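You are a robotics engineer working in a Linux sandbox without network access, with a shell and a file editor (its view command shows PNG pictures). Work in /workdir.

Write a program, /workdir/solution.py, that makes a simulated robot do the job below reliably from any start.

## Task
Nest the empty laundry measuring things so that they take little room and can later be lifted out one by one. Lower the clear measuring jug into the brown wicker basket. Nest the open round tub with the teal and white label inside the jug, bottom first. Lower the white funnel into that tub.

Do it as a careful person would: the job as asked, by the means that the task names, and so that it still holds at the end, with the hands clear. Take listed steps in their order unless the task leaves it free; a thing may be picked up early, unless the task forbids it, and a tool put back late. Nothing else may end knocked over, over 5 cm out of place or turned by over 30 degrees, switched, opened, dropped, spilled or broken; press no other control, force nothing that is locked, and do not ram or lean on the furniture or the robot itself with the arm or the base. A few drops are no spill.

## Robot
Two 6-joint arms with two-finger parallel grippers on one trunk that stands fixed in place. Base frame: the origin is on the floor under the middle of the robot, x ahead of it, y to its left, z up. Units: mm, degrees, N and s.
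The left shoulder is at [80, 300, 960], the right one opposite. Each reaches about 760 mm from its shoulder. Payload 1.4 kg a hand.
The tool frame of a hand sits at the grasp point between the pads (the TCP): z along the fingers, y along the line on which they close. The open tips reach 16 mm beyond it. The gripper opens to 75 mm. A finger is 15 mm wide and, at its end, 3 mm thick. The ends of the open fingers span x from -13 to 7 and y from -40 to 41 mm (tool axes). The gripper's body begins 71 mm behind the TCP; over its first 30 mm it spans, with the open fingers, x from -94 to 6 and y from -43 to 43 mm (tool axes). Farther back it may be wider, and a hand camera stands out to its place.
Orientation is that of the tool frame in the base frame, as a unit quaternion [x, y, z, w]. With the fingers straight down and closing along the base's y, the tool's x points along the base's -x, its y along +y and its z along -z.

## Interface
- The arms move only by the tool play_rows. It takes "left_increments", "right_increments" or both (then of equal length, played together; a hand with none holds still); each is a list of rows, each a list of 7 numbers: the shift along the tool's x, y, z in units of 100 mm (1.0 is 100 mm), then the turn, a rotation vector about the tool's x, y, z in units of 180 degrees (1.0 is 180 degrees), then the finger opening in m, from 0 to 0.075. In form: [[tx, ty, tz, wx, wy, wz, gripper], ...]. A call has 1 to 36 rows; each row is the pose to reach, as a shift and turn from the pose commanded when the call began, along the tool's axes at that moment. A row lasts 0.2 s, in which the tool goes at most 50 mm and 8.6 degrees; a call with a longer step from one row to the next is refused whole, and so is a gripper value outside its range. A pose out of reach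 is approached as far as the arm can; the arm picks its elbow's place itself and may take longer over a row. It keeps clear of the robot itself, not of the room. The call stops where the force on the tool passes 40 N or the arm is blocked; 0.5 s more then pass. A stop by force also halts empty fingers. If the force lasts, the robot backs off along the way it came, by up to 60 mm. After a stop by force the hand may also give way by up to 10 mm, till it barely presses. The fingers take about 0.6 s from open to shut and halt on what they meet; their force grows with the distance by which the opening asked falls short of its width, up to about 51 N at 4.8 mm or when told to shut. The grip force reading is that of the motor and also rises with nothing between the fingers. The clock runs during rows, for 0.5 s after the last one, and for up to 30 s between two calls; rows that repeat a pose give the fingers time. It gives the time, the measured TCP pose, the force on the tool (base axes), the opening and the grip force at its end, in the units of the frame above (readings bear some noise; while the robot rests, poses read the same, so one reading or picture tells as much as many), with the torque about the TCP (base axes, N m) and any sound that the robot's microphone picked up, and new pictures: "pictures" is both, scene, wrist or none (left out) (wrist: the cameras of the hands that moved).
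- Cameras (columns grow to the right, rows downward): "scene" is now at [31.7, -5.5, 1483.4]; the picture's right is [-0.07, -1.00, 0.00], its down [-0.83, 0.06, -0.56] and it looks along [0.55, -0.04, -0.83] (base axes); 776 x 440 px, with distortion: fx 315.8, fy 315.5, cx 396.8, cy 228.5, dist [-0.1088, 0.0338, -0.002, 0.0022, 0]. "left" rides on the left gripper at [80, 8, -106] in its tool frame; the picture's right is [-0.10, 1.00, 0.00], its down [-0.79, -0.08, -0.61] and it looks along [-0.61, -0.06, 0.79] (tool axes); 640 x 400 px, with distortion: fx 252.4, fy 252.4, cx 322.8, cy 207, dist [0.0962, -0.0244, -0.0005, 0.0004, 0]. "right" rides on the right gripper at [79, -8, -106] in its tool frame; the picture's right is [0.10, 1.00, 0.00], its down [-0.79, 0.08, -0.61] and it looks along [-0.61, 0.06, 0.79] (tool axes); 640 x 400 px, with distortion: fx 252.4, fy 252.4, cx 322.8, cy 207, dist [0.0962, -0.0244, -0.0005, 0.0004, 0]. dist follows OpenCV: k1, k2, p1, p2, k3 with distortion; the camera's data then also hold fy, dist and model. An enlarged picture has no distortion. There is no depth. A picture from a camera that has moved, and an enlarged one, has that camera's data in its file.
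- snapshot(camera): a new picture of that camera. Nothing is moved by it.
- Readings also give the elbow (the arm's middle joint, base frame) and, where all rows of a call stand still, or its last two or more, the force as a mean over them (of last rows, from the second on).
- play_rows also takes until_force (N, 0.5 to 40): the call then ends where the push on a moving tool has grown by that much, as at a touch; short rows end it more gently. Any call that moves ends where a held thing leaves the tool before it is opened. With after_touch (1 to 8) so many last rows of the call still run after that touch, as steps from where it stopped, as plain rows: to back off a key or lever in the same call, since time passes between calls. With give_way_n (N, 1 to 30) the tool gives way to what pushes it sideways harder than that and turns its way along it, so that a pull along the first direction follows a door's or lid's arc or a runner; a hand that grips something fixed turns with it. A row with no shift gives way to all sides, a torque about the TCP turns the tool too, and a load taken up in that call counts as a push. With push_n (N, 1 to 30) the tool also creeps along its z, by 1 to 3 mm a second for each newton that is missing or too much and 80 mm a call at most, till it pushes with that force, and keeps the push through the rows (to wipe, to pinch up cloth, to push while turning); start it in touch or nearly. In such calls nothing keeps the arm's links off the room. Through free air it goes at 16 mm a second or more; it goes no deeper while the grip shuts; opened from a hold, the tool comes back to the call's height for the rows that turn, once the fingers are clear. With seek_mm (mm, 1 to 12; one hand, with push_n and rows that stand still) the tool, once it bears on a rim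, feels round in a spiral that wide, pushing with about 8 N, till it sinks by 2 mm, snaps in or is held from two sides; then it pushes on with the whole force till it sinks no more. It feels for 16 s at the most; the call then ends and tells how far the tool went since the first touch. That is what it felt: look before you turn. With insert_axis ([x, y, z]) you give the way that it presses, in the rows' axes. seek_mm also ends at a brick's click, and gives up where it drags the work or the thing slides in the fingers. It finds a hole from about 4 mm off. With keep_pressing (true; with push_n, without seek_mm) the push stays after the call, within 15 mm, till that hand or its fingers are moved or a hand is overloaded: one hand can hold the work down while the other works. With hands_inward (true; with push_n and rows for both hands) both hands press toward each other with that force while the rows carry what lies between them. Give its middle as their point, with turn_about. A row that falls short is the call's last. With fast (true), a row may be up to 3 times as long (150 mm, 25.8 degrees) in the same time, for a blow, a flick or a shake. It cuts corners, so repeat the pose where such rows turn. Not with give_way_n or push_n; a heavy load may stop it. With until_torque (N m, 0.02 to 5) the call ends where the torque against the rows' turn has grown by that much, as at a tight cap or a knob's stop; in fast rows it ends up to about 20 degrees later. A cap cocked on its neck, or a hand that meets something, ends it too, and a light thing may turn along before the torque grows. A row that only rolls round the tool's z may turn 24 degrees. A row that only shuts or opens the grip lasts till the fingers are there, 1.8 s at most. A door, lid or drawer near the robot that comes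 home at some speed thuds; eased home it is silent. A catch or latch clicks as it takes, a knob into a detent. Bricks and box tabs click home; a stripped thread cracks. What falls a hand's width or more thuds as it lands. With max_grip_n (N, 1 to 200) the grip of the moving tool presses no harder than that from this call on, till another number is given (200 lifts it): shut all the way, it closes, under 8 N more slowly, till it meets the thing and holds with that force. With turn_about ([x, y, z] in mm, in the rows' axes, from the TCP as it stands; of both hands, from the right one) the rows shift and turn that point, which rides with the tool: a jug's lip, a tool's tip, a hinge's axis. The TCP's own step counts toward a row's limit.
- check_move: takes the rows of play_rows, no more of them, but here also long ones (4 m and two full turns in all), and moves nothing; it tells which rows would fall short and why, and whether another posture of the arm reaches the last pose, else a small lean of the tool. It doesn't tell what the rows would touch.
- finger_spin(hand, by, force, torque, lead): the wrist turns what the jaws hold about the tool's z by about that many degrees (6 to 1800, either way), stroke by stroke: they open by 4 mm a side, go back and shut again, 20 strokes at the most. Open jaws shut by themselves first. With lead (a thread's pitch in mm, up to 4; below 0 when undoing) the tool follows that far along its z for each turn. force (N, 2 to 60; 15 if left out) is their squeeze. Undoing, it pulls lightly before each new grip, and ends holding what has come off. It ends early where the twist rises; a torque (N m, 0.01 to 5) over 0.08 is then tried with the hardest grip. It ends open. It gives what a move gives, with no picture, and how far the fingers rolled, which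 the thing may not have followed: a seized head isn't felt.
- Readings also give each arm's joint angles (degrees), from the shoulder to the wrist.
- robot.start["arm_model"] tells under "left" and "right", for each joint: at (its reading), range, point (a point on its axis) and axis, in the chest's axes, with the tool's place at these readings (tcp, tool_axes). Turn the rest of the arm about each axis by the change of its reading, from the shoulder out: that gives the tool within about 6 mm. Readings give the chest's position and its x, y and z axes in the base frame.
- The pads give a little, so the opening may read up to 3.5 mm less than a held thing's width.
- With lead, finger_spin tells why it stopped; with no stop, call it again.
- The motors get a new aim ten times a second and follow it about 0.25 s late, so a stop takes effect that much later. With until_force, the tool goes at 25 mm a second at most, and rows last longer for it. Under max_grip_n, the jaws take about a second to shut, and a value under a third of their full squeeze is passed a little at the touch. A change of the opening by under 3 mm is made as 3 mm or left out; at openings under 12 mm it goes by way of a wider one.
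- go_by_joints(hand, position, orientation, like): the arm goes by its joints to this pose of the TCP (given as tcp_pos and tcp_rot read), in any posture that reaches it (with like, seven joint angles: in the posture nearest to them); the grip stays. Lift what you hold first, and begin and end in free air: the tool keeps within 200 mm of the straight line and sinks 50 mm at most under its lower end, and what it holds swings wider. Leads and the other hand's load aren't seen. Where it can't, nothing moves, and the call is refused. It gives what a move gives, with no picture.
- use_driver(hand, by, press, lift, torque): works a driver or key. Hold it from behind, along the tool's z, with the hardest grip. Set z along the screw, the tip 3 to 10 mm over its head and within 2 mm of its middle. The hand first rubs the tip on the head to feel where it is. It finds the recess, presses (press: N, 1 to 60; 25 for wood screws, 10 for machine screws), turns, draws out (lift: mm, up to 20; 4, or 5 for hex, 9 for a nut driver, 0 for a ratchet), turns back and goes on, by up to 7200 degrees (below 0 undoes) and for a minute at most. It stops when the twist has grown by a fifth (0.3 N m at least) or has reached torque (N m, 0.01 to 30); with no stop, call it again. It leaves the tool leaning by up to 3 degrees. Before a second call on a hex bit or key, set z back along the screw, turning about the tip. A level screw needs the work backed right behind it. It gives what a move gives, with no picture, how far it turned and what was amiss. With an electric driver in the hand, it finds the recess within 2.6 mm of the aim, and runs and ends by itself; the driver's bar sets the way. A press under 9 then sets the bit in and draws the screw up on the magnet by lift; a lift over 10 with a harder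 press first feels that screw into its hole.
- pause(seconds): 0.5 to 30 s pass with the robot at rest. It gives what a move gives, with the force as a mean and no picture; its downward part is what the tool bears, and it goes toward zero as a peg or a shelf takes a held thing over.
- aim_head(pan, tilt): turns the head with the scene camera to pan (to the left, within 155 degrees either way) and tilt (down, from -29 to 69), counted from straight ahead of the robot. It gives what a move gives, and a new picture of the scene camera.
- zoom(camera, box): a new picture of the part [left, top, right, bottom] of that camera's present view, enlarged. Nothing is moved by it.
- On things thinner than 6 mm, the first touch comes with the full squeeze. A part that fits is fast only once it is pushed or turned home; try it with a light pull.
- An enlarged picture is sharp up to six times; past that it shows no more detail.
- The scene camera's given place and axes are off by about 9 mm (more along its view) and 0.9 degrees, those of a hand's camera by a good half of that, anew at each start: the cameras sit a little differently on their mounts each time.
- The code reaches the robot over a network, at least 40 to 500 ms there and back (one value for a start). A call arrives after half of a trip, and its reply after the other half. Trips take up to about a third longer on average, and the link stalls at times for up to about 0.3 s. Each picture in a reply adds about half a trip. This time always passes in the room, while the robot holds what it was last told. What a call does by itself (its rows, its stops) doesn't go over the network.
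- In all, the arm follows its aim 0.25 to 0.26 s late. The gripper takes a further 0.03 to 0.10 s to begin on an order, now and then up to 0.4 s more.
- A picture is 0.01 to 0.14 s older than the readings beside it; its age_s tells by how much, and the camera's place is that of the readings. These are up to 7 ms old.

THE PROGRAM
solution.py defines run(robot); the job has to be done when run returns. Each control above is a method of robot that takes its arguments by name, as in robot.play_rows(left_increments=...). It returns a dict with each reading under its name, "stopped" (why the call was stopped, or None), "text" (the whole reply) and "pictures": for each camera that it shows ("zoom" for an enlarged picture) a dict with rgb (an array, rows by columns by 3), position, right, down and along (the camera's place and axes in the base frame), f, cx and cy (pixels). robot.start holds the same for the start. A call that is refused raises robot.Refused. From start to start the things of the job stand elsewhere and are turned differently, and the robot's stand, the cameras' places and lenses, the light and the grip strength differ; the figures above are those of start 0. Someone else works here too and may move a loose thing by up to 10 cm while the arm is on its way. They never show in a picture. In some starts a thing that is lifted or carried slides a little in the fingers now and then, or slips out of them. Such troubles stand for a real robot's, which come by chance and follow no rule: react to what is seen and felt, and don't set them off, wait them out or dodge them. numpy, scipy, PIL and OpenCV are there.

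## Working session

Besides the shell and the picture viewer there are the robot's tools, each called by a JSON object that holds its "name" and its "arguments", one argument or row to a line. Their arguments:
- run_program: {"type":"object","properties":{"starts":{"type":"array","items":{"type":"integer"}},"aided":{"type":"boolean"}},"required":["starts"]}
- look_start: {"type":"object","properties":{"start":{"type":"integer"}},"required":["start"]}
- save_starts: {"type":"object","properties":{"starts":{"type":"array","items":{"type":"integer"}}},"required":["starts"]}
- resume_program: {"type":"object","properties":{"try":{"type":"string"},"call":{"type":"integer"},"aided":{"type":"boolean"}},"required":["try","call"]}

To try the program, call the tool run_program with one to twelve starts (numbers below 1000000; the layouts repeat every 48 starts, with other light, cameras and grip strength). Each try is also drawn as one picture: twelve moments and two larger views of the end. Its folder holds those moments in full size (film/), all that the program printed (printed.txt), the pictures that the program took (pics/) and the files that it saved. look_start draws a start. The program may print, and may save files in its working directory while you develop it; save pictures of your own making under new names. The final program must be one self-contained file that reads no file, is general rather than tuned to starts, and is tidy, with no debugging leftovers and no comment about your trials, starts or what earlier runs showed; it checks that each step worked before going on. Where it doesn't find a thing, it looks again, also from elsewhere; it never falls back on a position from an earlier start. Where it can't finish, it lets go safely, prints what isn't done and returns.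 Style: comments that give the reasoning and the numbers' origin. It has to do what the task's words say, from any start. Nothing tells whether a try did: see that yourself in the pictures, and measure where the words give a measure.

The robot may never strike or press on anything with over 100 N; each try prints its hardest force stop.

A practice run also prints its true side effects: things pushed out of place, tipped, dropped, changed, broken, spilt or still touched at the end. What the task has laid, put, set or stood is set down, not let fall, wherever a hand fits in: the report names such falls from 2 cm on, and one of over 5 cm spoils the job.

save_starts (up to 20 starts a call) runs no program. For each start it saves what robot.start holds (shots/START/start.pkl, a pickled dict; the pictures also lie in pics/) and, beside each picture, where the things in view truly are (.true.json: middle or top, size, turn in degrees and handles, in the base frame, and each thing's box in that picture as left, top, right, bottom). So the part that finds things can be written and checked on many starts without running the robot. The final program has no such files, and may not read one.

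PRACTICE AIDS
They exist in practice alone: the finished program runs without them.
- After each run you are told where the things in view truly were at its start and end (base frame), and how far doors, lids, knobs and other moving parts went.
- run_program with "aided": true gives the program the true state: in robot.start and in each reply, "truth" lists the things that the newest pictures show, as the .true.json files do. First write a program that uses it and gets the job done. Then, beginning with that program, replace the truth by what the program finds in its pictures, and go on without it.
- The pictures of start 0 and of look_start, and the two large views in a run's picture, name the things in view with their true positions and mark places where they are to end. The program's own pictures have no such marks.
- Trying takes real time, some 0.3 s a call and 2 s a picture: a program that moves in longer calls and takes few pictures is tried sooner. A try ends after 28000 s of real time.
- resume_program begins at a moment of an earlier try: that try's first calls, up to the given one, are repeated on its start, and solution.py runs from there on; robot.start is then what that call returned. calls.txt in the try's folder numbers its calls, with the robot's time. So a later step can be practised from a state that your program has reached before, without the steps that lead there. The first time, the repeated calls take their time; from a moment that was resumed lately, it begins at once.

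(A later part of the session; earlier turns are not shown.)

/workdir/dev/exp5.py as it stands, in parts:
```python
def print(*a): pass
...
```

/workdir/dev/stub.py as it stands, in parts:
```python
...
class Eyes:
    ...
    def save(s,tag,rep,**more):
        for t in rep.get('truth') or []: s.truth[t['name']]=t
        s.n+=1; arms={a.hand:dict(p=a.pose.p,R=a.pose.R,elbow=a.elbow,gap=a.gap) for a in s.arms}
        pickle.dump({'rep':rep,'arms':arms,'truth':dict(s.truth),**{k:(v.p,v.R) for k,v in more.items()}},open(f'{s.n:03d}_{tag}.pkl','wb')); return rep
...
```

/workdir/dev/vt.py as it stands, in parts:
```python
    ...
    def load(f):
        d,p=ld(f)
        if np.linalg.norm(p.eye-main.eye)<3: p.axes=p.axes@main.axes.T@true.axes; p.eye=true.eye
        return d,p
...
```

View /tmp/ends.png

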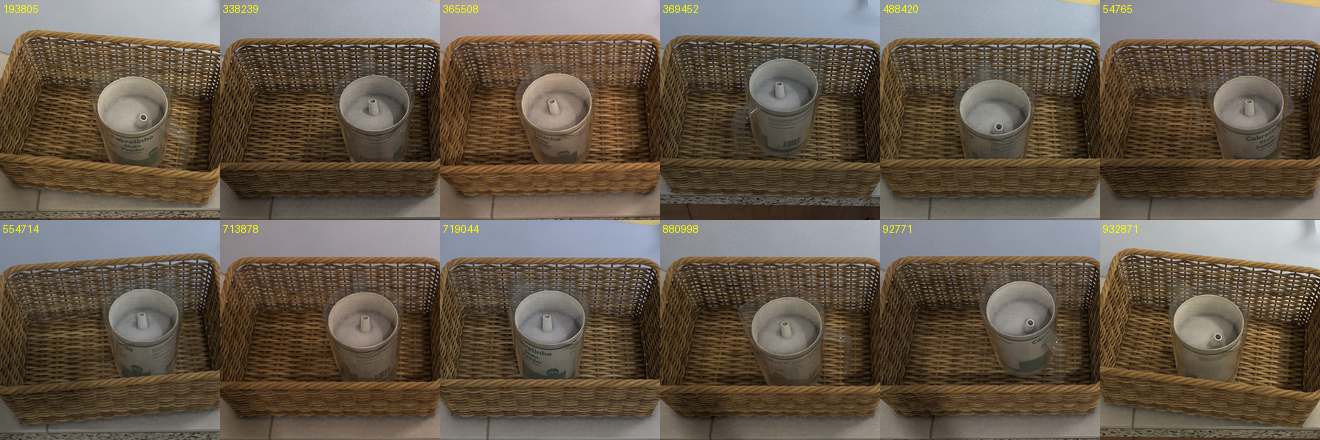

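{"name": "run_program", "arguments": {
  "starts": [805929,766310,258353,317854,241933,331123,185111,250216,390987,530992,362731,920693]
}}

```text
start 805929: the program ran to its end; ended at 304 s after 181 calls; force stops 0; side effects: none; picture: runs/054_start805929/film.png
truly, at the start (base frame, mm): measuring jug middle [519.0, -274.0, 822.0], turned -172.0 degrees; wicker basket middle [550.0, 0.0, 815.0], turned -90.0 degrees; empty stain powder tub middle [548.0, 260.0, 813.0], turned 77.0 degrees; funnel middle [589.0, -483.0, 792.0], turned 68.0 degrees; top left built-in cupboard drawer middle [609.0, 313.0, 556.0], slid to 0.0 (shut 0.0, open 353.0)
truly, at the end (base frame, mm): measuring jug middle [527.0, -20.0, 830.0], turned -108.0 degrees; wicker basket middle [550.0, 0.0, 815.0], turned -90.0 degrees; empty stain powder tub middle [530.0, -6.0, 825.0], turned 63.0 degrees; funnel middle [531.0, 7.0, 821.0], turned 101.0 degrees
truly, parts that move: top left built-in cupboard drawer slides from 0 (shut) to 353 (open) mm: 0 at the start, 0 to 0 on the way, 0 at the end; work light rocker turns from -7 (shut) to 7 (open) degrees: 7 at the start, 7 to 7 on the way, 7 at the end; lower floor light rocker turns from -7 (shut) to 7 (open) degrees: 7 at the start, 7 to 7 on the way, 7 at the end

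start 766310: the program ran to its end; ended at 286 s after 195 calls; force stops 0; side effects: none; picture: runs/054_start766310/film.png
truly, at the start (base frame, mm): measuring jug middle [558.0, -329.0, 822.0], turned -165.0 degrees; wicker basket middle [550.0, 50.0, 815.0], turned -90.0 degrees; empty stain powder tub middle [581.0, 443.0, 813.0], turned 10.0 degrees; funnel middle [542.0, -540.0, 792.0], turned -5.0 degrees; top left built-in cupboard drawer middle [609.0, 363.0, 556.0], slid to 0.0 (shut 0.0, open 353.0)
truly, at the end (base frame, mm): measuring jug middle [533.0, 7.0, 830.0], turned -107.0 degrees; wicker basket middle [550.0, 50.0, 815.0], turned -90.0 degrees; empty stain powder tub middle [538.0, 21.0, 825.0], turned -24.0 degrees; funnel middle [546.0, 29.0, 820.0], turned 44.0 degrees
truly, parts that move: top left built-in cupboard drawer slides from 0 (shut) to 353 (open) mm: 0 at the start, 0 to 0 on the way, 0 at the end; work light rocker turns from -7 (shut) to 7 (open) degrees: 7 at the start, 7 to 7 on the way, 7 at the end; top right built-in cupboard drawer slides from 0 (shut) to 353 (open) mm: 0 at the start, 0 to 0 on the way, 0 at the end
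Looking again: the tub is no longer where it was seen.

start 258353: the program ran to its end; ended at 234 s after 181 calls; force stops 0; side effects: none; picture: runs/054_start258353/film.png
truly, at the start (base frame, mm): measuring jug middle [566.0, -317.0, 822.0], turned 156.0 degrees; wicker basket middle [534.0, -1.0, 815.0], turned -97.0 degrees; empty stain powder tub middle [609.0, 363.0, 813.0], turned 118.0 degrees; funnel middle [444.0, -540.0, 792.0], turned 2.0 degrees; top left built-in cupboard drawer middle [609.0, 313.0, 556.0], slid to 0.0 (shut 0.0, open 353.0)
truly, at the end (base frame, mm): measuring jug middle [514.0, -13.0, 830.0], turned -139.0 degrees; wicker basket middle [534.0, -1.0, 815.0], turned -97.0 degrees; empty stain powder tub middle [526.0, -2.0, 825.0], turned 67.0 degrees; funnel middle [537.0, 2.0, 821.0], turned 26.0 degrees
truly, parts that move: top left built-in cupboard drawer slides from 0 (shut) to 353 (open) mm: 0 at the start, 0 to 0 on the way, 0 at the end; work light rocker turns from -7 (shut) to 7 (open) degrees: 7 at the start, 7 to 7 on the way, 7 at the end; lower floor light rocker turns from -7 (shut) to 7 (open) degrees: 7 at the start, 7 to 7 on the way, 7 at the end; right built-in cupboard door turns from 0 (shut) to 108 (open) degrees: 0 at the start, 0 to 0 on the way, 0 at the end

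start 317854: the program ran to its end; ended at 242 s after 186 calls; force stops 0; side effects: none; picture: runs/054_start317854/film.png
truly, at the start (base frame, mm): measuring jug middle [467.0, -264.0, 822.0], turned 74.0 degrees; wicker basket middle [418.0, 118.0, 815.0], turned 86.0 degrees; empty stain powder tub middle [375.0, 449.0, 813.0], turned 59.0 degrees; funnel middle [510.0, -466.0, 792.0], turned 135.0 degrees; top left built-in cupboard drawer middle [509.0, 363.0, 556.0], slid to 0.0 (shut 0.0, open 353.0)
truly, at the end (base frame, mm): measuring jug middle [412.0, 90.0, 830.0], turned 69.0 degrees; wicker basket middle [418.0, 118.0, 815.0], turned 86.0 degrees; empty stain powder tub middle [408.0, 76.0, 825.0], turned 6.0 degrees; funnel middle [405.0, 66.0, 820.0], turned -107.0 degrees
truly, parts that move: top left built-in cupboard drawer slides from 0 (shut) to 353 (open) mm: 0 at the start, 0 to 0 on the way, 0 at the end; work light rocker turns from -7 (shut) to 7 (open) degrees: 7 at the start, 7 to 7 on the way, 7 at the end; top right built-in cupboard drawer slides from 0 (shut) to 353 (open) mm: 0 at the start, 0 to 0 on the way, 0 at the end

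start 241933: the program ran to its end; ended at 261 s after 178 calls; force stops 0; side effects: none; picture: runs/054_start241933/film.png
truly, at the start (base frame, mm): measuring jug middle [590.0, -210.0, 822.0], turned -82.0 degrees; wicker basket middle [550.0, 100.0, 815.0], turned -90.0 degrees; empty stain powder tub middle [616.0, 514.0, 813.0], turned -162.0 degrees; funnel middle [450.0, -460.0, 792.0], turned 55.0 degrees; top left built-in cupboard drawer middle [609.0, 413.0, 556.0], slid to 0.0 (shut 0.0, open 353.0)
truly, at the end (base frame, mm): measuring jug middle [544.0, 35.0, 830.0], turned 8.0 degrees; wicker basket middle [550.0, 100.0, 815.0], turned -90.0 degrees; empty stain powder tub middle [530.0, 34.0, 825.0], turned 113.0 degrees; funnel middle [541.0, 39.0, 821.0], turned 46.0 degrees
truly, parts that move: top left built-in cupboard drawer slides from 0 (shut) to 353 (open) mm: 0 at the start, 0 to 0 on the way, 0 at the end; work light rocker turns from -7 (shut) to 7 (open) degrees: 7 at the start, 7 to 7 on the way, 7 at the end; lower floor light rocker turns from -7 (shut) to 7 (open) degrees: 7 at the start, 7 to 7 on the way, 7 at the end; top right built-in cupboard drawer slides from 0 (shut) to 353 (open) mm: 0 at the start, 0 to 0 on the way, 0 at the end

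start 331123: the program ran to its end; ended at 282 s after 181 calls; force stops 0; side effects: none; picture: runs/054_start331123/film.png
truly, at the start (base frame, mm): measuring jug middle [535.0, -208.0, 822.0], turned 24.0 degrees; wicker basket middle [550.0, 100.0, 815.0], turned -90.0 degrees; empty stain powder tub middle [496.0, 377.0, 813.0], turned 134.0 degrees; funnel middle [621.0, -405.0, 792.0], turned -115.0 degrees; top left built-in cupboard drawer middle [609.0, 413.0, 556.0], slid to 0.0 (shut 0.0, open 353.0)
truly, at the end (base frame, mm): measuring jug middle [543.0, 55.0, 830.0], turned 43.0 degrees; wicker basket middle [550.0, 100.0, 815.0], turned -90.0 degrees; empty stain powder tub middle [534.0, 45.0, 825.0], turned 101.0 degrees; funnel middle [546.0, 45.0, 821.0], turned -16.0 degrees
truly, parts that move: top left built-in cupboard drawer slides from 0 (shut) to 353 (open) mm: 0 at the start, 0 to 0 on the way, 0 at the end; work light rocker turns from -7 (shut) to 7 (open) degrees: 7 at the start, 7 to 7 on the way, 7 at the end

start 185111: the program ran to its end; ended at 281 s after 191 calls; force stops 0; side effects: none; picture: runs/054_start185111/film.png
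truly, at the start (base frame, mm): measuring jug middle [484.0, -279.0, 822.0], turned 28.0 degrees; wicker basket middle [500.0, 50.0, 815.0], turned -90.0 degrees; empty stain powder tub middle [506.0, 316.0, 813.0], turned 54.0 degrees; funnel middle [576.0, -480.0, 792.0], turned 95.0 degrees; top left built-in cupboard drawer middle [559.0, 363.0, 556.0], slid to 0.0 (shut 0.0, open 353.0)
truly, at the end (base frame, mm): measuring jug middle [497.0, 27.0, 830.0], turned 41.0 degrees; wicker basket middle [500.0, 50.0, 815.0], turned -90.0 degrees; empty stain powder tub middle [484.0, 16.0, 825.0], turned 20.0 degrees; funnel middle [485.0, 29.0, 821.0], turned 105.0 degrees
truly, parts that move: top left built-in cupboard drawer slides from 0 (shut) to 353 (open) mm: 0 at the start, 0 to 0 on the way, 0 at the end; work light rocker turns from -7 (shut) to 7 (open) degrees: 7 at the start, 7 to 7 on the way, 7 at the end; top right built-in cupboard drawer slides from 0 (shut) to 353 (open) mm: 0 at the start, 0 to 0 on the way, 0 at the end
Looking again: the tub is no longer where it was seen.

start 250216: the program ran to its end; ended at 253 s after 187 calls; force stops 0; side effects: none; picture: runs/054_start250216/film.png
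truly, at the start (base frame, mm): measuring jug middle [500.0, -245.0, 822.0], turned -90.0 degrees; wicker basket middle [478.0, 47.0, 815.0], turned -93.0 degrees; empty stain powder tub middle [553.0, 431.0, 813.0], turned 49.0 degrees; funnel middle [554.0, -436.0, 792.0], turned -44.0 degrees; top left built-in cupboard drawer middle [559.0, 413.0, 556.0], slid to 0.0 (shut 0.0, open 353.0)
truly, at the end (base frame, mm): measuring jug middle [460.0, 18.0, 830.0], turned -122.0 degrees; wicker basket middle [478.0, 47.0, 815.0], turned -93.0 degrees; empty stain powder tub middle [470.0, 30.0, 825.0], turned -9.0 degrees; funnel middle [482.0, 32.0, 821.0], turned 2.0 degrees
truly, parts that move: top left built-in cupboard drawer slides from 0 (shut) to 353 (open) mm: 0 at the start, 0 to 0 on the way, 0 at the end; work light rocker turns from -7 (shut) to 7 (open) degrees: 7 at the start, 7 to 7 on the way, 7 at the end; top right built-in cupboard drawer slides from 0 (shut) to 353 (open) mm: 0 at the start, 0 to 0 on the way, 0 at the end

start 390987: the program ran to its end; ended at 286 s after 178 calls; force stops 0; side effects: none; picture: runs/054_start390987/film.png
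truly, at the start (base frame, mm): measuring jug middle [509.0, -131.0, 822.0], turned 16.0 degrees; wicker basket middle [478.0, 181.0, 815.0], turned -83.0 degrees; empty stain powder tub middle [429.0, 486.0, 813.0], turned -156.0 degrees; funnel middle [495.0, -443.0, 792.0], turned -5.0 degrees; top left built-in cupboard drawer middle [559.0, 463.0, 556.0], slid to 0.0 (shut 0.0, open 353.0)
truly, at the end (base frame, mm): measuring jug middle [487.0, 121.0, 830.0], turned 47.0 degrees; wicker basket middle [478.0, 181.0, 815.0], turned -83.0 degrees; empty stain powder tub middle [477.0, 110.0, 825.0], turned 151.0 degrees; funnel middle [489.0, 112.0, 820.0], turned 15.0 degrees
truly, parts that move: top left built-in cupboard drawer slides from 0 (shut) to 353 (open) mm: 0 at the start, 0 to 0 on the way, 0 at the end; work light rocker turns from -7 (shut) to 7 (open) degrees: 7 at the start, 7 to 7 on the way, 7 at the end; top right built-in cupboard drawer slides from 0 (shut) to 353 (open) mm: 0 at the start, 0 to 0 on the way, 0 at the end

start 530992: the program ran to its end; ended at 264 s after 190 calls; force stops 0; side effects: none; picture: runs/054_start530992/film.png
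truly, at the start (base frame, mm): measuring jug middle [441.0, -245.0, 822.0], turned -165.0 degrees; wicker basket middle [472.0, 106.0, 815.0], turned -99.0 degrees; empty stain powder tub middle [441.0, 425.0, 813.0], turned -20.0 degrees; funnel middle [421.0, -521.0, 792.0], turned -42.0 degrees; top left built-in cupboard drawer middle [559.0, 363.0, 556.0], slid to 0.0 (shut 0.0, open 353.0)
truly, at the end (base frame, mm): measuring jug middle [446.0, 64.0, 830.0], turned -132.0 degrees; wicker basket middle [472.0, 106.0, 815.0], turned -99.0 degrees; empty stain powder tub middle [456.0, 75.0, 825.0], turned -70.0 degrees; funnel middle [467.0, 79.0, 821.0], turned 23.0 degrees
truly, parts that move: top left built-in cupboard drawer slides from 0 (shut) to 353 (open) mm: 0 at the start, 0 to 0 on the way, 0 at the end; work light rocker turns from -7 (shut) to 7 (open) degrees: 7 at the start, 7 to 7 on the way, 7 at the end; lower floor light rocker turns from -7 (shut) to 7 (open) degrees: 7 at the start, 7 to 7 on the way, 7 at the end; top right built-in cupboard drawer slides from 0 (shut) to 353 (open) mm: 0 at the start, 0 to 0 on the way, 0 at the end
Looking again: the jug is no longer where it was seen.

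start 362731: the program ran to its end; ended at 304 s after 214 calls; force stops 0; side effects: none; picture: runs/054_start362731/film.png
truly, at the start (base frame, mm): measuring jug middle [478.0, -260.0, 822.0], turned 176.0 degrees; wicker basket middle [500.0, 100.0, 815.0], turned -90.0 degrees; empty stain powder tub middle [474.0, 483.0, 813.0], turned 24.0 degrees; funnel middle [554.0, -447.0, 792.0], turned -144.0 degrees; top left built-in cupboard drawer middle [559.0, 413.0, 556.0], slid to 0.0 (shut 0.0, open 353.0)
truly, at the end (base frame, mm): measuring jug middle [482.0, 61.0, 830.0], turned -122.0 degrees; wicker basket middle [500.0, 100.0, 815.0], turned -90.0 degrees; empty stain powder tub middle [491.0, 73.0, 825.0], turned -23.0 degrees; funnel middle [502.0, 78.0, 820.0], turned -2.0 degrees
truly, parts that move: top left built-in cupboard drawer slides from 0 (shut) to 353 (open) mm: 0 at the start, 0 to 0 on the way, 0 at the end; work light rocker turns from -7 (shut) to 7 (open) degrees: 7 at the start, 7 to 7 on the way, 7 at the end; top right built-in cupboard drawer slides from 0 (shut) to 353 (open) mm: 0 at the start, 0 to 0 on the way, 0 at the end
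Looking again: the jug is no longer where it was seen.
Looking again: the tub has slipped out of the fingers.

start 920693: the program ran to its end; ended at 275 s after 184 calls; force stops 0; side effects: none; picture: runs/054_start920693/film.png
truly, at the start (base frame, mm): measuring jug middle [453.0, -284.0, 822.0], turned -90.0 degrees; wicker basket middle [500.0, 0.0, 815.0], turned -90.0 degrees; empty stain powder tub middle [526.0, 416.0, 813.0], turned -85.0 degrees; funnel middle [430.0, -568.0, 792.0], turned -150.0 degrees; top left built-in cupboard drawer middle [559.0, 313.0, 556.0], slid to 0.0 (shut 0.0, open 353.0)
truly, at the end (base frame, mm): measuring jug middle [494.0, 0.0, 830.0], turned -115.0 degrees; wicker basket middle [500.0, 0.0, 815.0], turned -90.0 degrees; empty stain powder tub middle [501.0, 13.0, 825.0], turned -128.0 degrees; funnel middle [514.0, 18.0, 821.0], turned -7.0 degrees
truly, parts that move: top left built-in cupboard drawer slides from 0 (shut) to 353 (open) mm: 0 at the start, 0 to 0 on the way, 0 at the end; work light rocker turns from -7 (shut) to 7 (open) degrees: 7 at the start, 7 to 7 on the way, 7 at the end; top right built-in cupboard drawer slides from 0 (shut) to 353 (open) mm: 0 at the start, 0 to 0 on the way, 0 at the end
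```

{"name": "run_program", "arguments": {
  "starts": [944057,723127,162081,909758,313932,383615,283489,839568,411582,934248,760523,289530]
}}

```text
start 944057: the program ran to its end; ended at 236 s after 180 calls; force stops 0; side effects: none; picture: runs/055_start944057/film.png
truly, at the start (base frame, mm): measuring jug middle [473.0, -277.0, 822.0], turned -73.0 degrees; wicker basket middle [470.0, 61.0, 815.0], turned -86.0 degrees; empty stain powder tub middle [460.0, 350.0, 813.0], turned 46.0 degrees; top left built-in cupboard drawer middle [559.0, 363.0, 556.0], slid to 0.0 (shut 0.0, open 353.0)
truly, at the end (base frame, mm): measuring jug middle [470.0, 17.0, 830.0], turned -35.0 degrees; wicker basket middle [470.0, 61.0, 815.0], turned -86.0 degrees; empty stain powder tub middle [459.0, 26.0, 825.0], turned 6.0 degrees; funnel middle [453.0, 16.0, 821.0], turned -109.0 degrees
truly, parts that move: top left built-in cupboard drawer slides from 0 (shut) to 353 (open) mm: 0 at the start, 0 to 0 on the way, 0 at the end; work light rocker turns from -7 (shut) to 7 (open) degrees: 7 at the start, 7 to 7 on the way, 7 at the end; lower floor light rocker turns from -7 (shut) to 7 (open) degrees: 7 at the start, 7 to 7 on the way, 7 at the end; top right built-in cupboard drawer slides from 0 (shut) to 353 (open) mm: 0 at the start, 0 to 0 on the way, 0 at the end

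start 723127: the program ran to its end; ended at 328 s after 195 calls; force stops 0; side effects: none; picture: runs/055_start723127/film.png
truly, at the start (base frame, mm): measuring jug middle [581.0, -282.0, 822.0], turned -163.0 degrees; wicker basket middle [505.0, 11.0, 815.0], turned 89.0 degrees; empty stain powder tub middle [538.0, 385.0, 813.0], turned 9.0 degrees; funnel middle [551.0, -573.0, 792.0], turned -70.0 degrees; top left built-in cupboard drawer middle [609.0, 313.0, 556.0], slid to 0.0 (shut 0.0, open 353.0)
truly, at the end (base frame, mm): measuring jug middle [487.0, -11.0, 830.0], turned -121.0 degrees; wicker basket middle [505.0, 11.0, 815.0], turned 89.0 degrees; empty stain powder tub middle [495.0, 2.0, 825.0], turned -27.0 degrees; funnel middle [508.0, 4.0, 821.0], turned 3.0 degrees
truly, parts that move: top left built-in cupboard drawer slides from 0 (shut) to 353 (open) mm: 0 at the start, 0 to 0 on the way, 0 at the end; work light rocker turns from -7 (shut) to 7 (open) degrees: 7 at the start, 7 to 7 on the way, 7 at the end; lower floor light rocker turns from -7 (shut) to 7 (open) degrees: 7 at the start, 7 to 7 on the way, 7 at the end; top right built-in cupboard drawer slides from 0 (shut) to 353 (open) mm: 0 at the start, 0 to 0 on the way, 0 at the end
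Looking again: the tub is no longer where it was seen.

start 162081: the program ran to its end; ended at 261 s after 185 calls; force stops 0; side effects: none; picture: runs/055_start162081/film.png
truly, at the start (base frame, mm): measuring jug middle [513.0, -236.0, 822.0], turned 14.0 degrees; wicker basket middle [550.0, 100.0, 815.0], turned -90.0 degrees; empty stain powder tub middle [497.0, 448.0, 813.0], turned -124.0 degrees; funnel middle [581.0, -438.0, 792.0], turned 62.0 degrees; top left built-in cupboard drawer middle [609.0, 413.0, 556.0], slid to 0.0 (shut 0.0, open 353.0)
truly, at the end (base frame, mm): measuring jug middle [534.0, 54.0, 830.0], turned 40.0 degrees; wicker basket middle [550.0, 100.0, 815.0], turned -90.0 degrees; empty stain powder tub middle [522.0, 46.0, 825.0], turned -158.0 degrees; funnel middle [520.0, 58.0, 821.0], turned 108.0 degrees
truly, parts that move: top left built-in cupboard drawer slides from 0 (shut) to 353 (open) mm: 0 at the start, 0 to 0 on the way, 0 at the end; work light rocker turns from -7 (shut) to 7 (open) degrees: 7 at the start, 7 to 7 on the way, 7 at the end; top right built-in cupboard drawer slides from 0 (shut) to 353 (open) mm: 0 at the start, 0 to 0 on the way, 0 at the end

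start 909758: the program ran to its end; ended at 312 s after 195 calls; force stops 0; side effects: none; picture: runs/055_start909758/film.png
truly, at the start (base frame, mm): measuring jug middle [467.0, -316.0, 822.0], turned -84.0 degrees; wicker basket middle [450.0, 50.0, 815.0], turned -90.0 degrees; empty stain powder tub middle [479.0, 320.0, 813.0], turned 126.0 degrees; funnel middle [404.0, -477.0, 792.0], turned -73.0 degrees; top left built-in cupboard drawer middle [509.0, 363.0, 556.0], slid to 0.0 (shut 0.0, open 353.0); grey trousers middle [544.0, -893.0, 764.0], its own corners (two of the hem, then the upper outer ends) [[322.0, -1160.0, 752.0], [518.0, -1322.0, 756.0], [754.0, -952.0, 756.0], [882.0, -676.0, 757.0]], the middle of its top edge [834.0, -845.0, 752.0], 54% lying open
truly, at the end (base frame, mm): measuring jug middle [461.0, 50.0, 830.0], turned 17.0 degrees; wicker basket middle [450.0, 50.0, 815.0], turned -90.0 degrees; empty stain powder tub middle [447.0, 46.0, 825.0], turned 67.0 degrees; funnel middle [459.0, 50.0, 821.0], turned 9.0 degrees
truly, parts that move: top left built-in cupboard drawer slides from 0 (shut) to 353 (open) mm: 0 at the start, 0 to 0 on the way, 0 at the end; work light rocker turns from -7 (shut) to 7 (open) degrees: 7 at the start, 7 to 7 on the way, 7 at the end
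Looking again: the tub is no longer where it was seen.

start 313932: the program ran to its end; ended at 261 s after 179 calls; force stops 0; side effects: none; picture: runs/055_start313932/film.png
truly, at the start (base frame, mm): measuring jug middle [524.0, -386.0, 822.0], turned -18.0 degrees; wicker basket middle [500.0, -12.0, 815.0], turned -89.0 degrees; empty stain powder tub middle [569.0, 470.0, 813.0], turned 162.0 degrees; funnel middle [482.0, -538.0, 792.0], turned 14.0 degrees; top left built-in cupboard drawer middle [559.0, 363.0, 556.0], slid to 0.0 (shut 0.0, open 353.0)
truly, at the end (base frame, mm): measuring jug middle [499.0, 12.0, 830.0], turned 24.0 degrees; wicker basket middle [500.0, -12.0, 815.0], turned -89.0 degrees; empty stain powder tub middle [487.0, 7.0, 825.0], turned 94.0 degrees; funnel middle [495.0, 14.0, 820.0], turned 48.0 degrees
truly, parts that move: top left built-in cupboard drawer slides from 0 (shut) to 353 (open) mm: 0 at the start, 0 to 0 on the way, 0 at the end; work light rocker turns from -7 (shut) to 7 (open) degrees: 7 at the start, 7 to 7 on the way, 7 at the end; top right built-in cupboard drawer slides from 0 (shut) to 353 (open) mm: 0 at the start, 0 to 0 on the way, 0 at the end

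start 383615: the program ran to its end; ended at 243 s after 183 calls; force stops 0; side effects: none; picture: runs/055_start383615/film.png
truly, at the start (base frame, mm): measuring jug middle [496.0, -280.0, 822.0], turned -73.0 degrees; wicker basket middle [475.0, 59.0, 815.0], turned -84.0 degrees; empty stain powder tub middle [504.0, 477.0, 813.0], turned 86.0 degrees; funnel middle [541.0, -463.0, 792.0], turned -91.0 degrees; top left built-in cupboard drawer middle [559.0, 413.0, 556.0], slid to 0.0 (shut 0.0, open 353.0)
truly, at the end (base frame, mm): measuring jug middle [479.0, 18.0, 830.0], turned -22.0 degrees; wicker basket middle [475.0, 59.0, 815.0], turned -84.0 degrees; empty stain powder tub middle [466.0, 22.0, 825.0], turned 29.0 degrees; funnel middle [478.0, 24.0, 821.0], turned 2.0 degrees
truly, parts that move: top left built-in cupboard drawer slides from 0 (shut) to 353 (open) mm: 0 at the start, 0 to 0 on the way, 0 at the end; work light rocker turns from -7 (shut) to 7 (open) degrees: 7 at the start, 7 to 7 on the way, 7 at the end; lower floor light rocker turns from -7 (shut) to 7 (open) degrees: 7 at the start, 7 to 7 on the way, 7 at the end; top right built-in cupboard drawer slides from 0 (shut) to 353 (open) mm: 0 at the start, 0 to 0 on the way, 0 at the end

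start 283489: the program ran to its end; ended at 271 s after 199 calls; force stops 0; side effects: none; picture: runs/055_start283489/film.png
truly, at the start (base frame, mm): measuring jug middle [496.0, -315.0, 822.0], turned -84.0 degrees; wicker basket middle [500.0, 50.0, 815.0], turned -90.0 degrees; empty stain powder tub middle [572.0, 372.0, 813.0], turned 179.0 degrees; funnel middle [518.0, -516.0, 792.0], turned 79.0 degrees; top left built-in cupboard drawer middle [559.0, 363.0, 556.0], slid to 0.0 (shut 0.0, open 353.0)
truly, at the end (base frame, mm): measuring jug middle [501.0, -8.0, 830.0], turned -32.0 degrees; wicker basket middle [500.0, 50.0, 815.0], turned -90.0 degrees; empty stain powder tub middle [490.0, 1.0, 825.0], turned 153.0 degrees; funnel middle [497.0, 12.0, 821.0], turned 71.0 degrees
truly, parts that move: top left built-in cupboard drawer slides from 0 (shut) to 353 (open) mm: 0 at the start, 0 to 0 on the way, 0 at the end; work light rocker turns from -7 (shut) to 7 (open) degrees: 7 at the start, 7 to 7 on the way, 7 at the end; top right built-in cupboard drawer slides from 0 (shut) to 353 (open) mm: 0 at the start, 0 to 0 on the way, 0 at the end

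start 839568: the program ran to its end; ended at 245 s after 180 calls; force stops 0; side effects: none; picture: runs/055_start839568/film.png
truly, at the start (base frame, mm): measuring jug middle [464.0, -292.0, 822.0], turned 149.0 degrees; wicker basket middle [467.0, 22.0, 815.0], turned 96.0 degrees; empty stain powder tub middle [513.0, 313.0, 813.0], turned -12.0 degrees; funnel middle [579.0, -550.0, 792.0], turned 86.0 degrees; top left built-in cupboard drawer middle [559.0, 313.0, 556.0], slid to 0.0 (shut 0.0, open 353.0)
truly, at the end (base frame, mm): measuring jug middle [463.0, -1.0, 830.0], turned -126.0 degrees; wicker basket middle [467.0, 22.0, 815.0], turned 96.0 degrees; empty stain powder tub middle [470.0, 12.0, 825.0], turned -41.0 degrees; funnel middle [465.0, 23.0, 821.0], turned 121.0 degrees
truly, parts that move: top left built-in cupboard drawer slides from 0 (shut) to 353 (open) mm: 0 at the start, 0 to 0 on the way, 0 at the end; work light rocker turns from -7 (shut) to 7 (open) degrees: 7 at the start, 7 to 7 on the way, 7 at the end; top right built-in cupboard drawer slides from 0 (shut) to 353 (open) mm: 0 at the start, 0 to 0 on the way, 0 at the end

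start 411582: the program ran to its end; ended at 267 s after 176 calls; force stops 0; side effects: none; picture: runs/055_start411582/film.png
truly, at the start (base frame, mm): measuring jug middle [480.0, -264.0, 822.0], turned 96.0 degrees; wicker basket middle [489.0, 85.0, 815.0], turned -92.0 degrees; empty stain powder tub middle [561.0, 448.0, 813.0], turned -28.0 degrees; funnel middle [466.0, -501.0, 792.0], turned -53.0 degrees; top left built-in cupboard drawer middle [559.0, 363.0, 556.0], slid to 0.0 (shut 0.0, open 353.0)
truly, at the end (base frame, mm): measuring jug middle [494.0, 58.0, 830.0], turned 144.0 degrees; wicker basket middle [489.0, 85.0, 815.0], turned -92.0 degrees; empty stain powder tub middle [507.0, 49.0, 825.0], turned -77.0 degrees; funnel middle [519.0, 49.0, 821.0], turned -6.0 degrees
truly, parts that move: top left built-in cupboard drawer slides from 0 (shut) to 353 (open) mm: 0 at the start, 0 to 0 on the way, 0 at the end; work light rocker turns from -7 (shut) to 7 (open) degrees: 7 at the start, 7 to 7 on the way, 7 at the end; top right built-in cupboard drawer slides from 0 (shut) to 353 (open) mm: 0 at the start, 0 to 0 on the way, 0 at the end

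start 934248: the program ran to its end; ended at 266 s after 192 calls; force stops 0; side effects: none; picture: runs/055_start934248/film.png
truly, at the start (base frame, mm): measuring jug middle [467.0, -259.0, 822.0], turned -39.0 degrees; wicker basket middle [460.0, 91.0, 815.0], turned -89.0 degrees; empty stain powder tub middle [443.0, 435.0, 813.0], turned -146.0 degrees; funnel middle [463.0, -489.0, 792.0], turned -84.0 degrees; top left built-in cupboard drawer middle [559.0, 413.0, 556.0], slid to 0.0 (shut 0.0, open 353.0)
truly, at the end (base frame, mm): measuring jug middle [463.0, 55.0, 830.0], turned 30.0 degrees; wicker basket middle [460.0, 91.0, 815.0], turned -89.0 degrees; empty stain powder tub middle [451.0, 48.0, 825.0], turned 150.0 degrees; funnel middle [463.0, 51.0, 821.0], turned 11.0 degrees
truly, parts that move: top left built-in cupboard drawer slides from 0 (shut) to 353 (open) mm: 0 at the start, 0 to 0 on the way, 0 at the end; work light rocker turns from -7 (shut) to 7 (open) degrees: 7 at the start, 7 to 7 on the way, 7 at the end; lower floor light rocker turns from -7 (shut) to 7 (open) degrees: 7 at the start, 7 to 7 on the way, 7 at the end; top right built-in cupboard drawer slides from 0 (shut) to 353 (open) mm: 0 at the start, 0 to 0 on the way, 0 at the end
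Looking again: the jug is no longer where it was seen.

start 760523: the program ran to its end; ended at 280 s after 191 calls; force stops 0; side effects: none; picture: runs/055_start760523/film.png
truly, at the start (base frame, mm): measuring jug middle [433.0, -188.0, 822.0], turned 63.0 degrees; wicker basket middle [500.0, 150.0, 815.0], turned -90.0 degrees; empty stain powder tub middle [414.0, 546.0, 813.0], turned 139.0 degrees; funnel middle [550.0, -391.0, 792.0], turned 72.0 degrees; top left built-in cupboard drawer middle [559.0, 463.0, 556.0], slid to 0.0 (shut 0.0, open 353.0)
truly, at the end (base frame, mm): measuring jug middle [497.0, 102.0, 830.0], turned 68.0 degrees; wicker basket middle [500.0, 150.0, 815.0], turned -90.0 degrees; empty stain powder tub middle [492.0, 89.0, 825.0], turned 81.0 degrees; funnel middle [502.0, 97.0, 820.0], turned 57.0 degrees
truly, parts that move: top left built-in cupboard drawer slides from 0 (shut) to 353 (open) mm: 0 at the start, 0 to 0 on the way, 0 at the end; work light rocker turns from -7 (shut) to 7 (open) degrees: 7 at the start, 7 to 7 on the way, 7 at the end; top right built-in cupboard drawer slides from 0 (shut) to 353 (open) mm: 0 at the start, 0 to 0 on the way, 0 at the end
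Looking again: the jug is no longer where it was seen.

start 289530: the program ran to its end; ended at 282 s after 191 calls; force stops 0; side effects: none; picture: runs/055_start289530/film.png
truly, at the start (base frame, mm): measuring jug middle [492.0, -183.0, 822.0], turned 178.0 degrees; wicker basket middle [431.0, 99.0, 815.0], turned -93.0 degrees; empty stain powder tub middle [516.0, 371.0, 813.0], turned -172.0 degrees; funnel middle [440.0, -426.0, 792.0], turned 152.0 degrees; top left built-in cupboard drawer middle [509.0, 413.0, 556.0], slid to 0.0 (shut 0.0, open 353.0)
truly, at the end (base frame, mm): measuring jug middle [414.0, 60.0, 830.0], turned -132.0 degrees; wicker basket middle [431.0, 99.0, 815.0], turned -93.0 degrees; empty stain powder tub middle [424.0, 72.0, 825.0], turned 156.0 degrees; funnel middle [419.0, 61.0, 820.0], turned -116.0 degrees
truly, parts that move: top left built-in cupboard drawer slides from 0 (shut) to 353 (open) mm: 0 at the start, 0 to 0 on the way, 0 at the end; work light rocker turns from -7 (shut) to 7 (open) degrees: 7 at the start, 7 to 7 on the way, 7 at the end; top right built-in cupboard drawer slides from 0 (shut) to 353 (open) mm: 0 at the start, 0 to 0 on the way, 0 at the end
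Looking again: the funnel is no longer where it was seen.
```

{"name": "run_program", "arguments": {
  "starts": [423898,876296,662114,880156,364681,167648,278050,114387,54354]
}}

```text
start 423898: the program ran to its end; ended at 243 s after 178 calls; force stops 0; side effects: none; picture: runs/056_start423898/film.png
truly, at the start (base frame, mm): measuring jug middle [508.0, -282.0, 822.0], turned 165.0 degrees; wicker basket middle [500.0, 50.0, 815.0], turned -90.0 degrees; empty stain powder tub middle [476.0, 365.0, 813.0], turned -118.0 degrees; funnel middle [551.0, -526.0, 792.0], turned 143.0 degrees; top left built-in cupboard drawer middle [559.0, 363.0, 556.0], slid to 0.0 (shut 0.0, open 353.0)
truly, at the end (base frame, mm): measuring jug middle [486.0, 102.0, 830.0], turned -118.0 degrees; wicker basket middle [500.0, 50.0, 815.0], turned -90.0 degrees; empty stain powder tub middle [493.0, 116.0, 825.0], turned -153.0 degrees; funnel middle [490.0, 104.0, 820.0], turned -107.0 degrees
truly, parts that move: top left built-in cupboard drawer slides from 0 (shut) to 353 (open) mm: 0 at the start, 0 to 0 on the way, 0 at the end; work light rocker turns from -7 (shut) to 7 (open) degrees: 7 at the start, 7 to 7 on the way, 7 at the end; top right built-in cupboard drawer slides from 0 (shut) to 353 (open) mm: 0 at the start, 0 to 0 on the way, 0 at the end

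start 876296: the program ran to its end; ended at 274 s after 177 calls; force stops 0; side effects: none; picture: runs/056_start876296/film.png
truly, at the start (base frame, mm): measuring jug middle [504.0, -291.0, 822.0], turned 104.0 degrees; wicker basket middle [500.0, 0.0, 815.0], turned -90.0 degrees; empty stain powder tub middle [532.0, 356.0, 813.0], turned -62.0 degrees; funnel middle [507.0, -570.0, 792.0], turned -1.0 degrees; top left built-in cupboard drawer middle [559.0, 313.0, 556.0], slid to 0.0 (shut 0.0, open 353.0)
truly, at the end (base frame, mm): measuring jug middle [481.0, -22.0, 830.0], turned -128.0 degrees; wicker basket middle [500.0, 0.0, 815.0], turned -90.0 degrees; empty stain powder tub middle [491.0, -10.0, 825.0], turned -94.0 degrees; funnel middle [501.0, -4.0, 820.0], turned 41.0 degrees
truly, parts that move: top left built-in cupboard drawer slides from 0 (shut) to 353 (open) mm: 0 at the start, 0 to 0 on the way, 0 at the end; work light rocker turns from -7 (shut) to 7 (open) degrees: 7 at the start, 7 to 7 on the way, 7 at the end; top right built-in cupboard drawer slides from 0 (shut) to 353 (open) mm: 0 at the start, 0 to 0 on the way, 0 at the end

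start 662114: the program ran to its end; ended at 291 s after 179 calls; force stops 0; side effects: none; picture: runs/056_start662114/film.png
truly, at the start (base frame, mm): measuring jug middle [463.0, -282.0, 822.0], turned 162.0 degrees; wicker basket middle [432.0, 13.0, 815.0], turned -83.0 degrees; empty stain powder tub middle [441.0, 421.0, 813.0], turned 178.0 degrees; funnel middle [473.0, -542.0, 792.0], turned 6.0 degrees; top left built-in cupboard drawer middle [509.0, 363.0, 556.0], slid to 0.0 (shut 0.0, open 353.0)
truly, at the end (base frame, mm): measuring jug middle [442.0, 10.0, 830.0], turned -142.0 degrees; wicker basket middle [432.0, 13.0, 815.0], turned -83.0 degrees; empty stain powder tub middle [455.0, 19.0, 825.0], turned 126.0 degrees; funnel middle [465.0, 28.0, 821.0], turned 48.0 degrees
truly, parts that move: top left built-in cupboard drawer slides from 0 (shut) to 353 (open) mm: 0 at the start, 0 to 0 on the way, 0 at the end; work light rocker turns from -7 (shut) to 7 (open) degrees: 7 at the start, 7 to 7 on the way, 7 at the end; top right built-in cupboard drawer slides from 0 (shut) to 353 (open) mm: 0 at the start, 0 to 0 on the way, 0 at the end

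start 880156: the program ran to its end; ended at 264 s after 185 calls; force stops 0; side effects: none; picture: runs/056_start880156/film.png
truly, at the start (base frame, mm): measuring jug middle [532.0, -380.0, 822.0], turned -141.0 degrees; wicker basket middle [550.0, 0.0, 815.0], turned -90.0 degrees; empty stain powder tub middle [606.0, 273.0, 813.0], turned -127.0 degrees; funnel middle [574.0, -553.0, 792.0], turned 46.0 degrees; top left built-in cupboard drawer middle [609.0, 313.0, 556.0], slid to 0.0 (shut 0.0, open 353.0)
truly, at the end (base frame, mm): measuring jug middle [524.0, -17.0, 830.0], turned -110.0 degrees; wicker basket middle [550.0, 0.0, 815.0], turned -90.0 degrees; empty stain powder tub middle [527.0, -3.0, 825.0], turned -127.0 degrees; funnel middle [530.0, 9.0, 820.0], turned 96.0 degrees
truly, parts that move: top left built-in cupboard drawer slides from 0 (shut) to 353 (open) mm: 0 at the start, 0 to 0 on the way, 0 at the end; work light rocker turns from -7 (shut) to 7 (open) degrees: 7 at the start, 7 to 7 on the way, 7 at the end; lower floor light rocker turns from -7 (shut) to 7 (open) degrees: 7 at the start, 7 to 7 on the way, 7 at the end; top right built-in cupboard drawer slides from 0 (shut) to 353 (open) mm: 0 at the start, 0 to 0 on the way, 0 at the end

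start 364681: the program ran to its end; ended at 273 s after 196 calls; force stops 0; side effects: none; picture: runs/056_start364681/film.png
truly, at the start (base frame, mm): measuring jug middle [359.0, -227.0, 822.0], turned -88.0 degrees; wicker basket middle [433.0, 123.0, 815.0], turned 96.0 degrees; empty stain powder tub middle [522.0, 404.0, 813.0], turned -1.0 degrees; funnel middle [503.0, -483.0, 792.0], turned 104.0 degrees; top left built-in cupboard drawer middle [509.0, 413.0, 556.0], slid to 0.0 (shut 0.0, open 353.0)
truly, at the end (base frame, mm): measuring jug middle [420.0, 80.0, 830.0], turned -113.0 degrees; wicker basket middle [433.0, 123.0, 815.0], turned 96.0 degrees; empty stain powder tub middle [426.0, 95.0, 825.0], turned -46.0 degrees; funnel middle [422.0, 84.0, 820.0], turned -112.0 degrees
truly, parts that move: top left built-in cupboard drawer slides from 0 (shut) to 353 (open) mm: 0 at the start, 0 to 0 on the way, 0 at the end; work light rocker turns from -7 (shut) to 7 (open) degrees: 7 at the start, 7 to 7 on the way, 7 at the end; top right built-in cupboard drawer slides from 0 (shut) to 353 (open) mm: 0 at the start, 0 to 0 on the way, 0 at the end
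Looking again: the jug is no longer where it was seen.

start 167648: the program ran to its end; ended at 260 s after 191 calls; force stops 0; side effects: none; picture: runs/056_start167648/film.png
truly, at the start (base frame, mm): measuring jug middle [432.0, -172.0, 822.0], turned -8.0 degrees; wicker basket middle [500.0, 150.0, 815.0], turned -90.0 degrees; empty stain powder tub middle [543.0, 438.0, 813.0], turned -11.0 degrees; funnel middle [480.0, -326.0, 792.0], turned 31.0 degrees; top left built-in cupboard drawer middle [559.0, 463.0, 556.0], slid to 0.0 (shut 0.0, open 353.0)
truly, at the end (base frame, mm): measuring jug middle [509.0, 86.0, 830.0], turned 37.0 degrees; wicker basket middle [500.0, 150.0, 815.0], turned -90.0 degrees; empty stain powder tub middle [498.0, 78.0, 825.0], turned -72.0 degrees; funnel middle [511.0, 79.0, 821.0], turned 10.0 degrees
truly, parts that move: top left built-in cupboard drawer slides from 0 (shut) to 353 (open) mm: 0 at the start, 0 to 0 on the way, 0 at the end; work light rocker turns from -7 (shut) to 7 (open) degrees: 7 at the start, 7 to 7 on the way, 7 at the end
Looking again: the jug is no longer where it was seen.

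start 278050: the program crashed; ended at 68 s after 35 calls; force stops 0; side effects: none; picture: runs/056_start278050/film.png
truly, at the start (base frame, mm): measuring jug middle [429.0, -312.0, 822.0], turned -107.0 degrees; wicker basket middle [419.0, 33.0, 815.0], turned 88.0 degrees; empty stain powder tub middle [406.0, 421.0, 813.0], turned -173.0 degrees; funnel middle [477.0, -476.0, 792.0], turned 157.0 degrees; top left built-in cupboard drawer middle [509.0, 313.0, 556.0], slid to 0.0 (shut 0.0, open 353.0)
truly, at the end (base frame, mm): measuring jug middle [429.0, -312.0, 822.0], turned -107.0 degrees; wicker basket middle [419.0, 33.0, 815.0], turned 88.0 degrees; empty stain powder tub middle [406.0, 421.0, 813.0], turned -173.0 degrees; funnel middle [477.0, -476.0, 792.0], turned 157.0 degrees
truly, parts that move: top left built-in cupboard drawer slides from 0 (shut) to 353 (open) mm: 0 at the start, 0 to 0 on the way, 0 at the end; work light rocker turns from -7 (shut) to 7 (open) degrees: 7 at the start, 7 to 7 on the way, 7 at the end
Traceback (most recent call last):
  File "solution.py", line 1317, in run
    job.transfer(steps[0])
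    ~~~~~~~~~~~~^^^^^^^^^^
  File "solution.py", line 1195, in transfer
    self.put(move, self.take(move))
                   ~~~~~~~~~^^^^^^
  File "solution.py", line 1220, in take
    if not self.eyes.unmoved(move.kind, self.poses):
           ~~~~~~~~~~~~~~~~~^^^^^^^^^^^^^^^^^^^^^^^
  File "solution.py", line 1146, in unmoved
    return still_there(self.found_in[kind], view, kind, pose) > 0.45
           ~~~~~~~~~~~^^^^^^^^^^^^^^^^^^^^^^^^^^^^^^^^^^^^^^^
  File "solution.py", line 580, in still_there
    weight = then.clip(0) * seen * shown
             ~~~~~~~~~~~~~~~~~~~~^~~~~~~
ValueError: operands could not be broadcast together with shapes (291,) (292,)

start 114387: the program ran to its end; ended at 282 s after 191 calls; force stops 0; side effects: none; picture: runs/056_start114387/film.png
truly, at the start (base frame, mm): measuring jug middle [597.0, -131.0, 822.0], turned 92.0 degrees; wicker basket middle [550.0, 200.0, 815.0], turned -90.0 degrees; empty stain powder tub middle [454.0, 466.0, 813.0], turned -92.0 degrees; funnel middle [488.0, -382.0, 792.0], turned 29.0 degrees
truly, at the end (base frame, mm): measuring jug middle [543.0, 124.0, 830.0], turned 74.0 degrees; wicker basket middle [550.0, 200.0, 815.0], turned -90.0 degrees; empty stain powder tub middle [539.0, 109.0, 825.0], turned -126.0 degrees; funnel middle [550.0, 106.0, 820.0], turned -14.0 degrees
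truly, parts that move: work light rocker turns from -7 (shut) to 7 (open) degrees: 7 at the start, 7 to 7 on the way, 7 at the end; top left built-in cupboard drawer slides from 0 (shut) to 353 (open) mm: 0 at the start, 0 to 0 on the way, 0 at the end; top right built-in cupboard drawer slides from 0 (shut) to 353 (open) mm: 0 at the start, 0 to 0 on the way, 0 at the end
Looking again: the tub is no longer where it was seen.

start 54354: the program ran to its end; ended at 249 s after 182 calls; force stops 0; side effects: none; picture: runs/056_start54354/film.png
truly, at the start (base frame, mm): measuring jug middle [590.0, -187.0, 822.0], turned -17.0 degrees; wicker basket middle [635.0, 130.0, 815.0], turned -93.0 degrees; empty stain powder tub middle [577.0, 437.0, 813.0], turned 173.0 degrees; funnel middle [569.0, -471.0, 792.0], turned -54.0 degrees
truly, at the end (base frame, mm): measuring jug middle [636.0, 71.0, 830.0], turned 5.0 degrees; wicker basket middle [635.0, 130.0, 815.0], turned -93.0 degrees; empty stain powder tub middle [622.0, 72.0, 825.0], turned 163.0 degrees; funnel middle [621.0, 60.0, 821.0], turned -89.0 degrees
truly, parts that move: work light rocker turns from -7 (shut) to 7 (open) degrees: 7 at the start, 7 to 7 on the way, 7 at the end; lower floor light rocker turns from -7 (shut) to 7 (open) degrees: 7 at the start, 7 to 7 on the way, 7 at the end; top left built-in cupboard drawer slides from 0 (shut) to 353 (open) mm: 0 at the start, 0 to 0 on the way, 0 at the end; top right built-in cupboard drawer slides from 0 (shut) to 353 (open) mm: 0 at the start, 0 to 0 on the way, 0 at the end
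```

```bash
cd /workdir/runs/056_start278050; cat calls.txt | tr '\n' ';'; echo; for f in pics/*_scene.json pics/*_zoom.json; do python3 -c "
import json,sys; j=json.load(open('$f')); print('$f'[5:-5],j['position'],j['along'],round(j['f']))"; done | sort
```

```text
1 1.7 s play_rows;2 4.5 s play_rows;3 6.2 s play_rows;4 9.1 s play_rows;5 10.7 s aim_head;6 12.9 s aim_head;7 14.6 s aim_head;8 16.3 s aim_head;9 17.8 s aim_head;10 19.6 s zoom;11 20.7 s zoom;12 20.9 s zoom;13 25.3 s zoom;14 27.9 s zoom;15 31.2 s zoom;16 31.7 s zoom;17 33.4 s aim_head;18 34.9 s zoom;19 35.9 s zoom;20 36.1 s zoom;21 39.7 s zoom;22 42.7 s zoom;23 45.9 s zoom;24 46.4 s zoom;25 48.4 s aim_head;26 49.9 s zoom;27 50.8 s zoom;28 51.0 s zoom;29 54.3 s zoom;30 56.5 s zoom;31 59.5 s zoom;32 61.2 s aim_head;33 66.3 s play_rows;34 68.0 s play_rows;35 68.1 s zoom;
000_scene [36.1, 0.5, 1488.2] [0.6045, 0.0039, -0.7966] 325
006_scene [31.7, -54.5, 1508.1] [0.6272, -0.4398, -0.6428] 325
007_scene [31.7, 54.3, 1508.1] [0.6278, 0.4391, -0.6427] 325
008_scene [59.2, 0.1, 1543.4] [0.94, 0.0014, -0.3411] 325
009_scene [33.4, 0.1, 1485.0] [0.5723, 0.0008, -0.82] 325
010_scene [33.4, 0.1, 1485.0] [0.5722, 0.0008, -0.8201] 325
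011_zoom [33.4, 0.1, 1485.0] [0.5722, 0.0008, -0.8201] 963
012_zoom [33.4, 0.1, 1485.0] [0.5722, 0.0008, -0.8201] 735
013_zoom [33.4, 0.1, 1485.0] [0.5722, 0.0008, -0.8201] 730
014_zoom [33.4, 0.1, 1485.0] [0.5722, 0.0008, -0.8201] 1496
016_zoom [33.4, 0.1, 1485.0] [0.5722, 0.0008, -0.8201] 2022
017_zoom [33.4, 0.1, 1485.0] [0.5722, 0.0008, -0.8201] 1408
019_zoom [33.4, 0.1, 1485.0] [0.5722, 0.0008, -0.8201] 1656
020_scene [28.6, 27.2, 1485.0] [0.5375, 0.1963, -0.8201] 325
021_zoom [28.5, 27.2, 1485.0] [0.5375, 0.1963, -0.8201] 949
022_zoom [28.5, 27.2, 1485.0] [0.5375, 0.1963, -0.8201] 639
023_zoom [28.5, 27.2, 1485.0] [0.5375, 0.1963, -0.8201] 790
024_zoom [28.5, 27.2, 1485.0] [0.5375, 0.1963, -0.8201] 1676
026_zoom [28.5, 27.2, 1485.0] [0.5375, 0.1963, -0.8201] 1624
027_zoom [28.5, 27.2, 1485.0] [0.5375, 0.1963, -0.8201] 1223
029_zoom [28.5, 27.2, 1485.0] [0.5375, 0.1963, -0.8201] 1198
030_scene [28.5, -27.3, 1485.0] [0.5375, -0.1964, -0.8201] 325
031_zoom [28.5, -27.3, 1485.0] [0.5374, -0.1965, -0.8201] 911
032_zoom [28.5, -27.3, 1485.0] [0.5374, -0.1965, -0.8201] 797
033_zoom [28.5, -27.3, 1485.0] [0.5374, -0.1965, -0.8201] 632
034_zoom [28.5, -27.3, 1485.0] [0.5374, -0.1965, -0.8201] 1226
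036_zoom [28.5, -27.3, 1485.0] [0.5374, -0.1965, -0.8201] 2244
037_zoom [28.5, -27.3, 1485.0] [0.5374, -0.1965, -0.8201] 1531
039_scene [33.4, -0.1, 1485.0] [0.5722, -0.0006, -0.8201] 325
043_zoom [33.4, -0.1, 1485.0] [0.5722, -0.0006, -0.8201] 1406
```

```bash
cd /workdir/dev; python3 -c "
import glob
from PIL import Image,ImageDraw
fs=sorted(glob.glob('../runs/056_start278050/pics/*_zoom.png'))
W=Image.new('RGB',(7*190,3*190))
for k,f in enumerate(fs):
    im=Image.open(f).convert('RGB'); im.thumbnail((190,190)); ImageDraw.Draw(im).text((3,3),f[-12:-9],fill=(255,255,0)); W.paste(im,(190*(k%7),190*(k//7)))
W.save('/tmp/v.png')"
```

```text
(no output)
```

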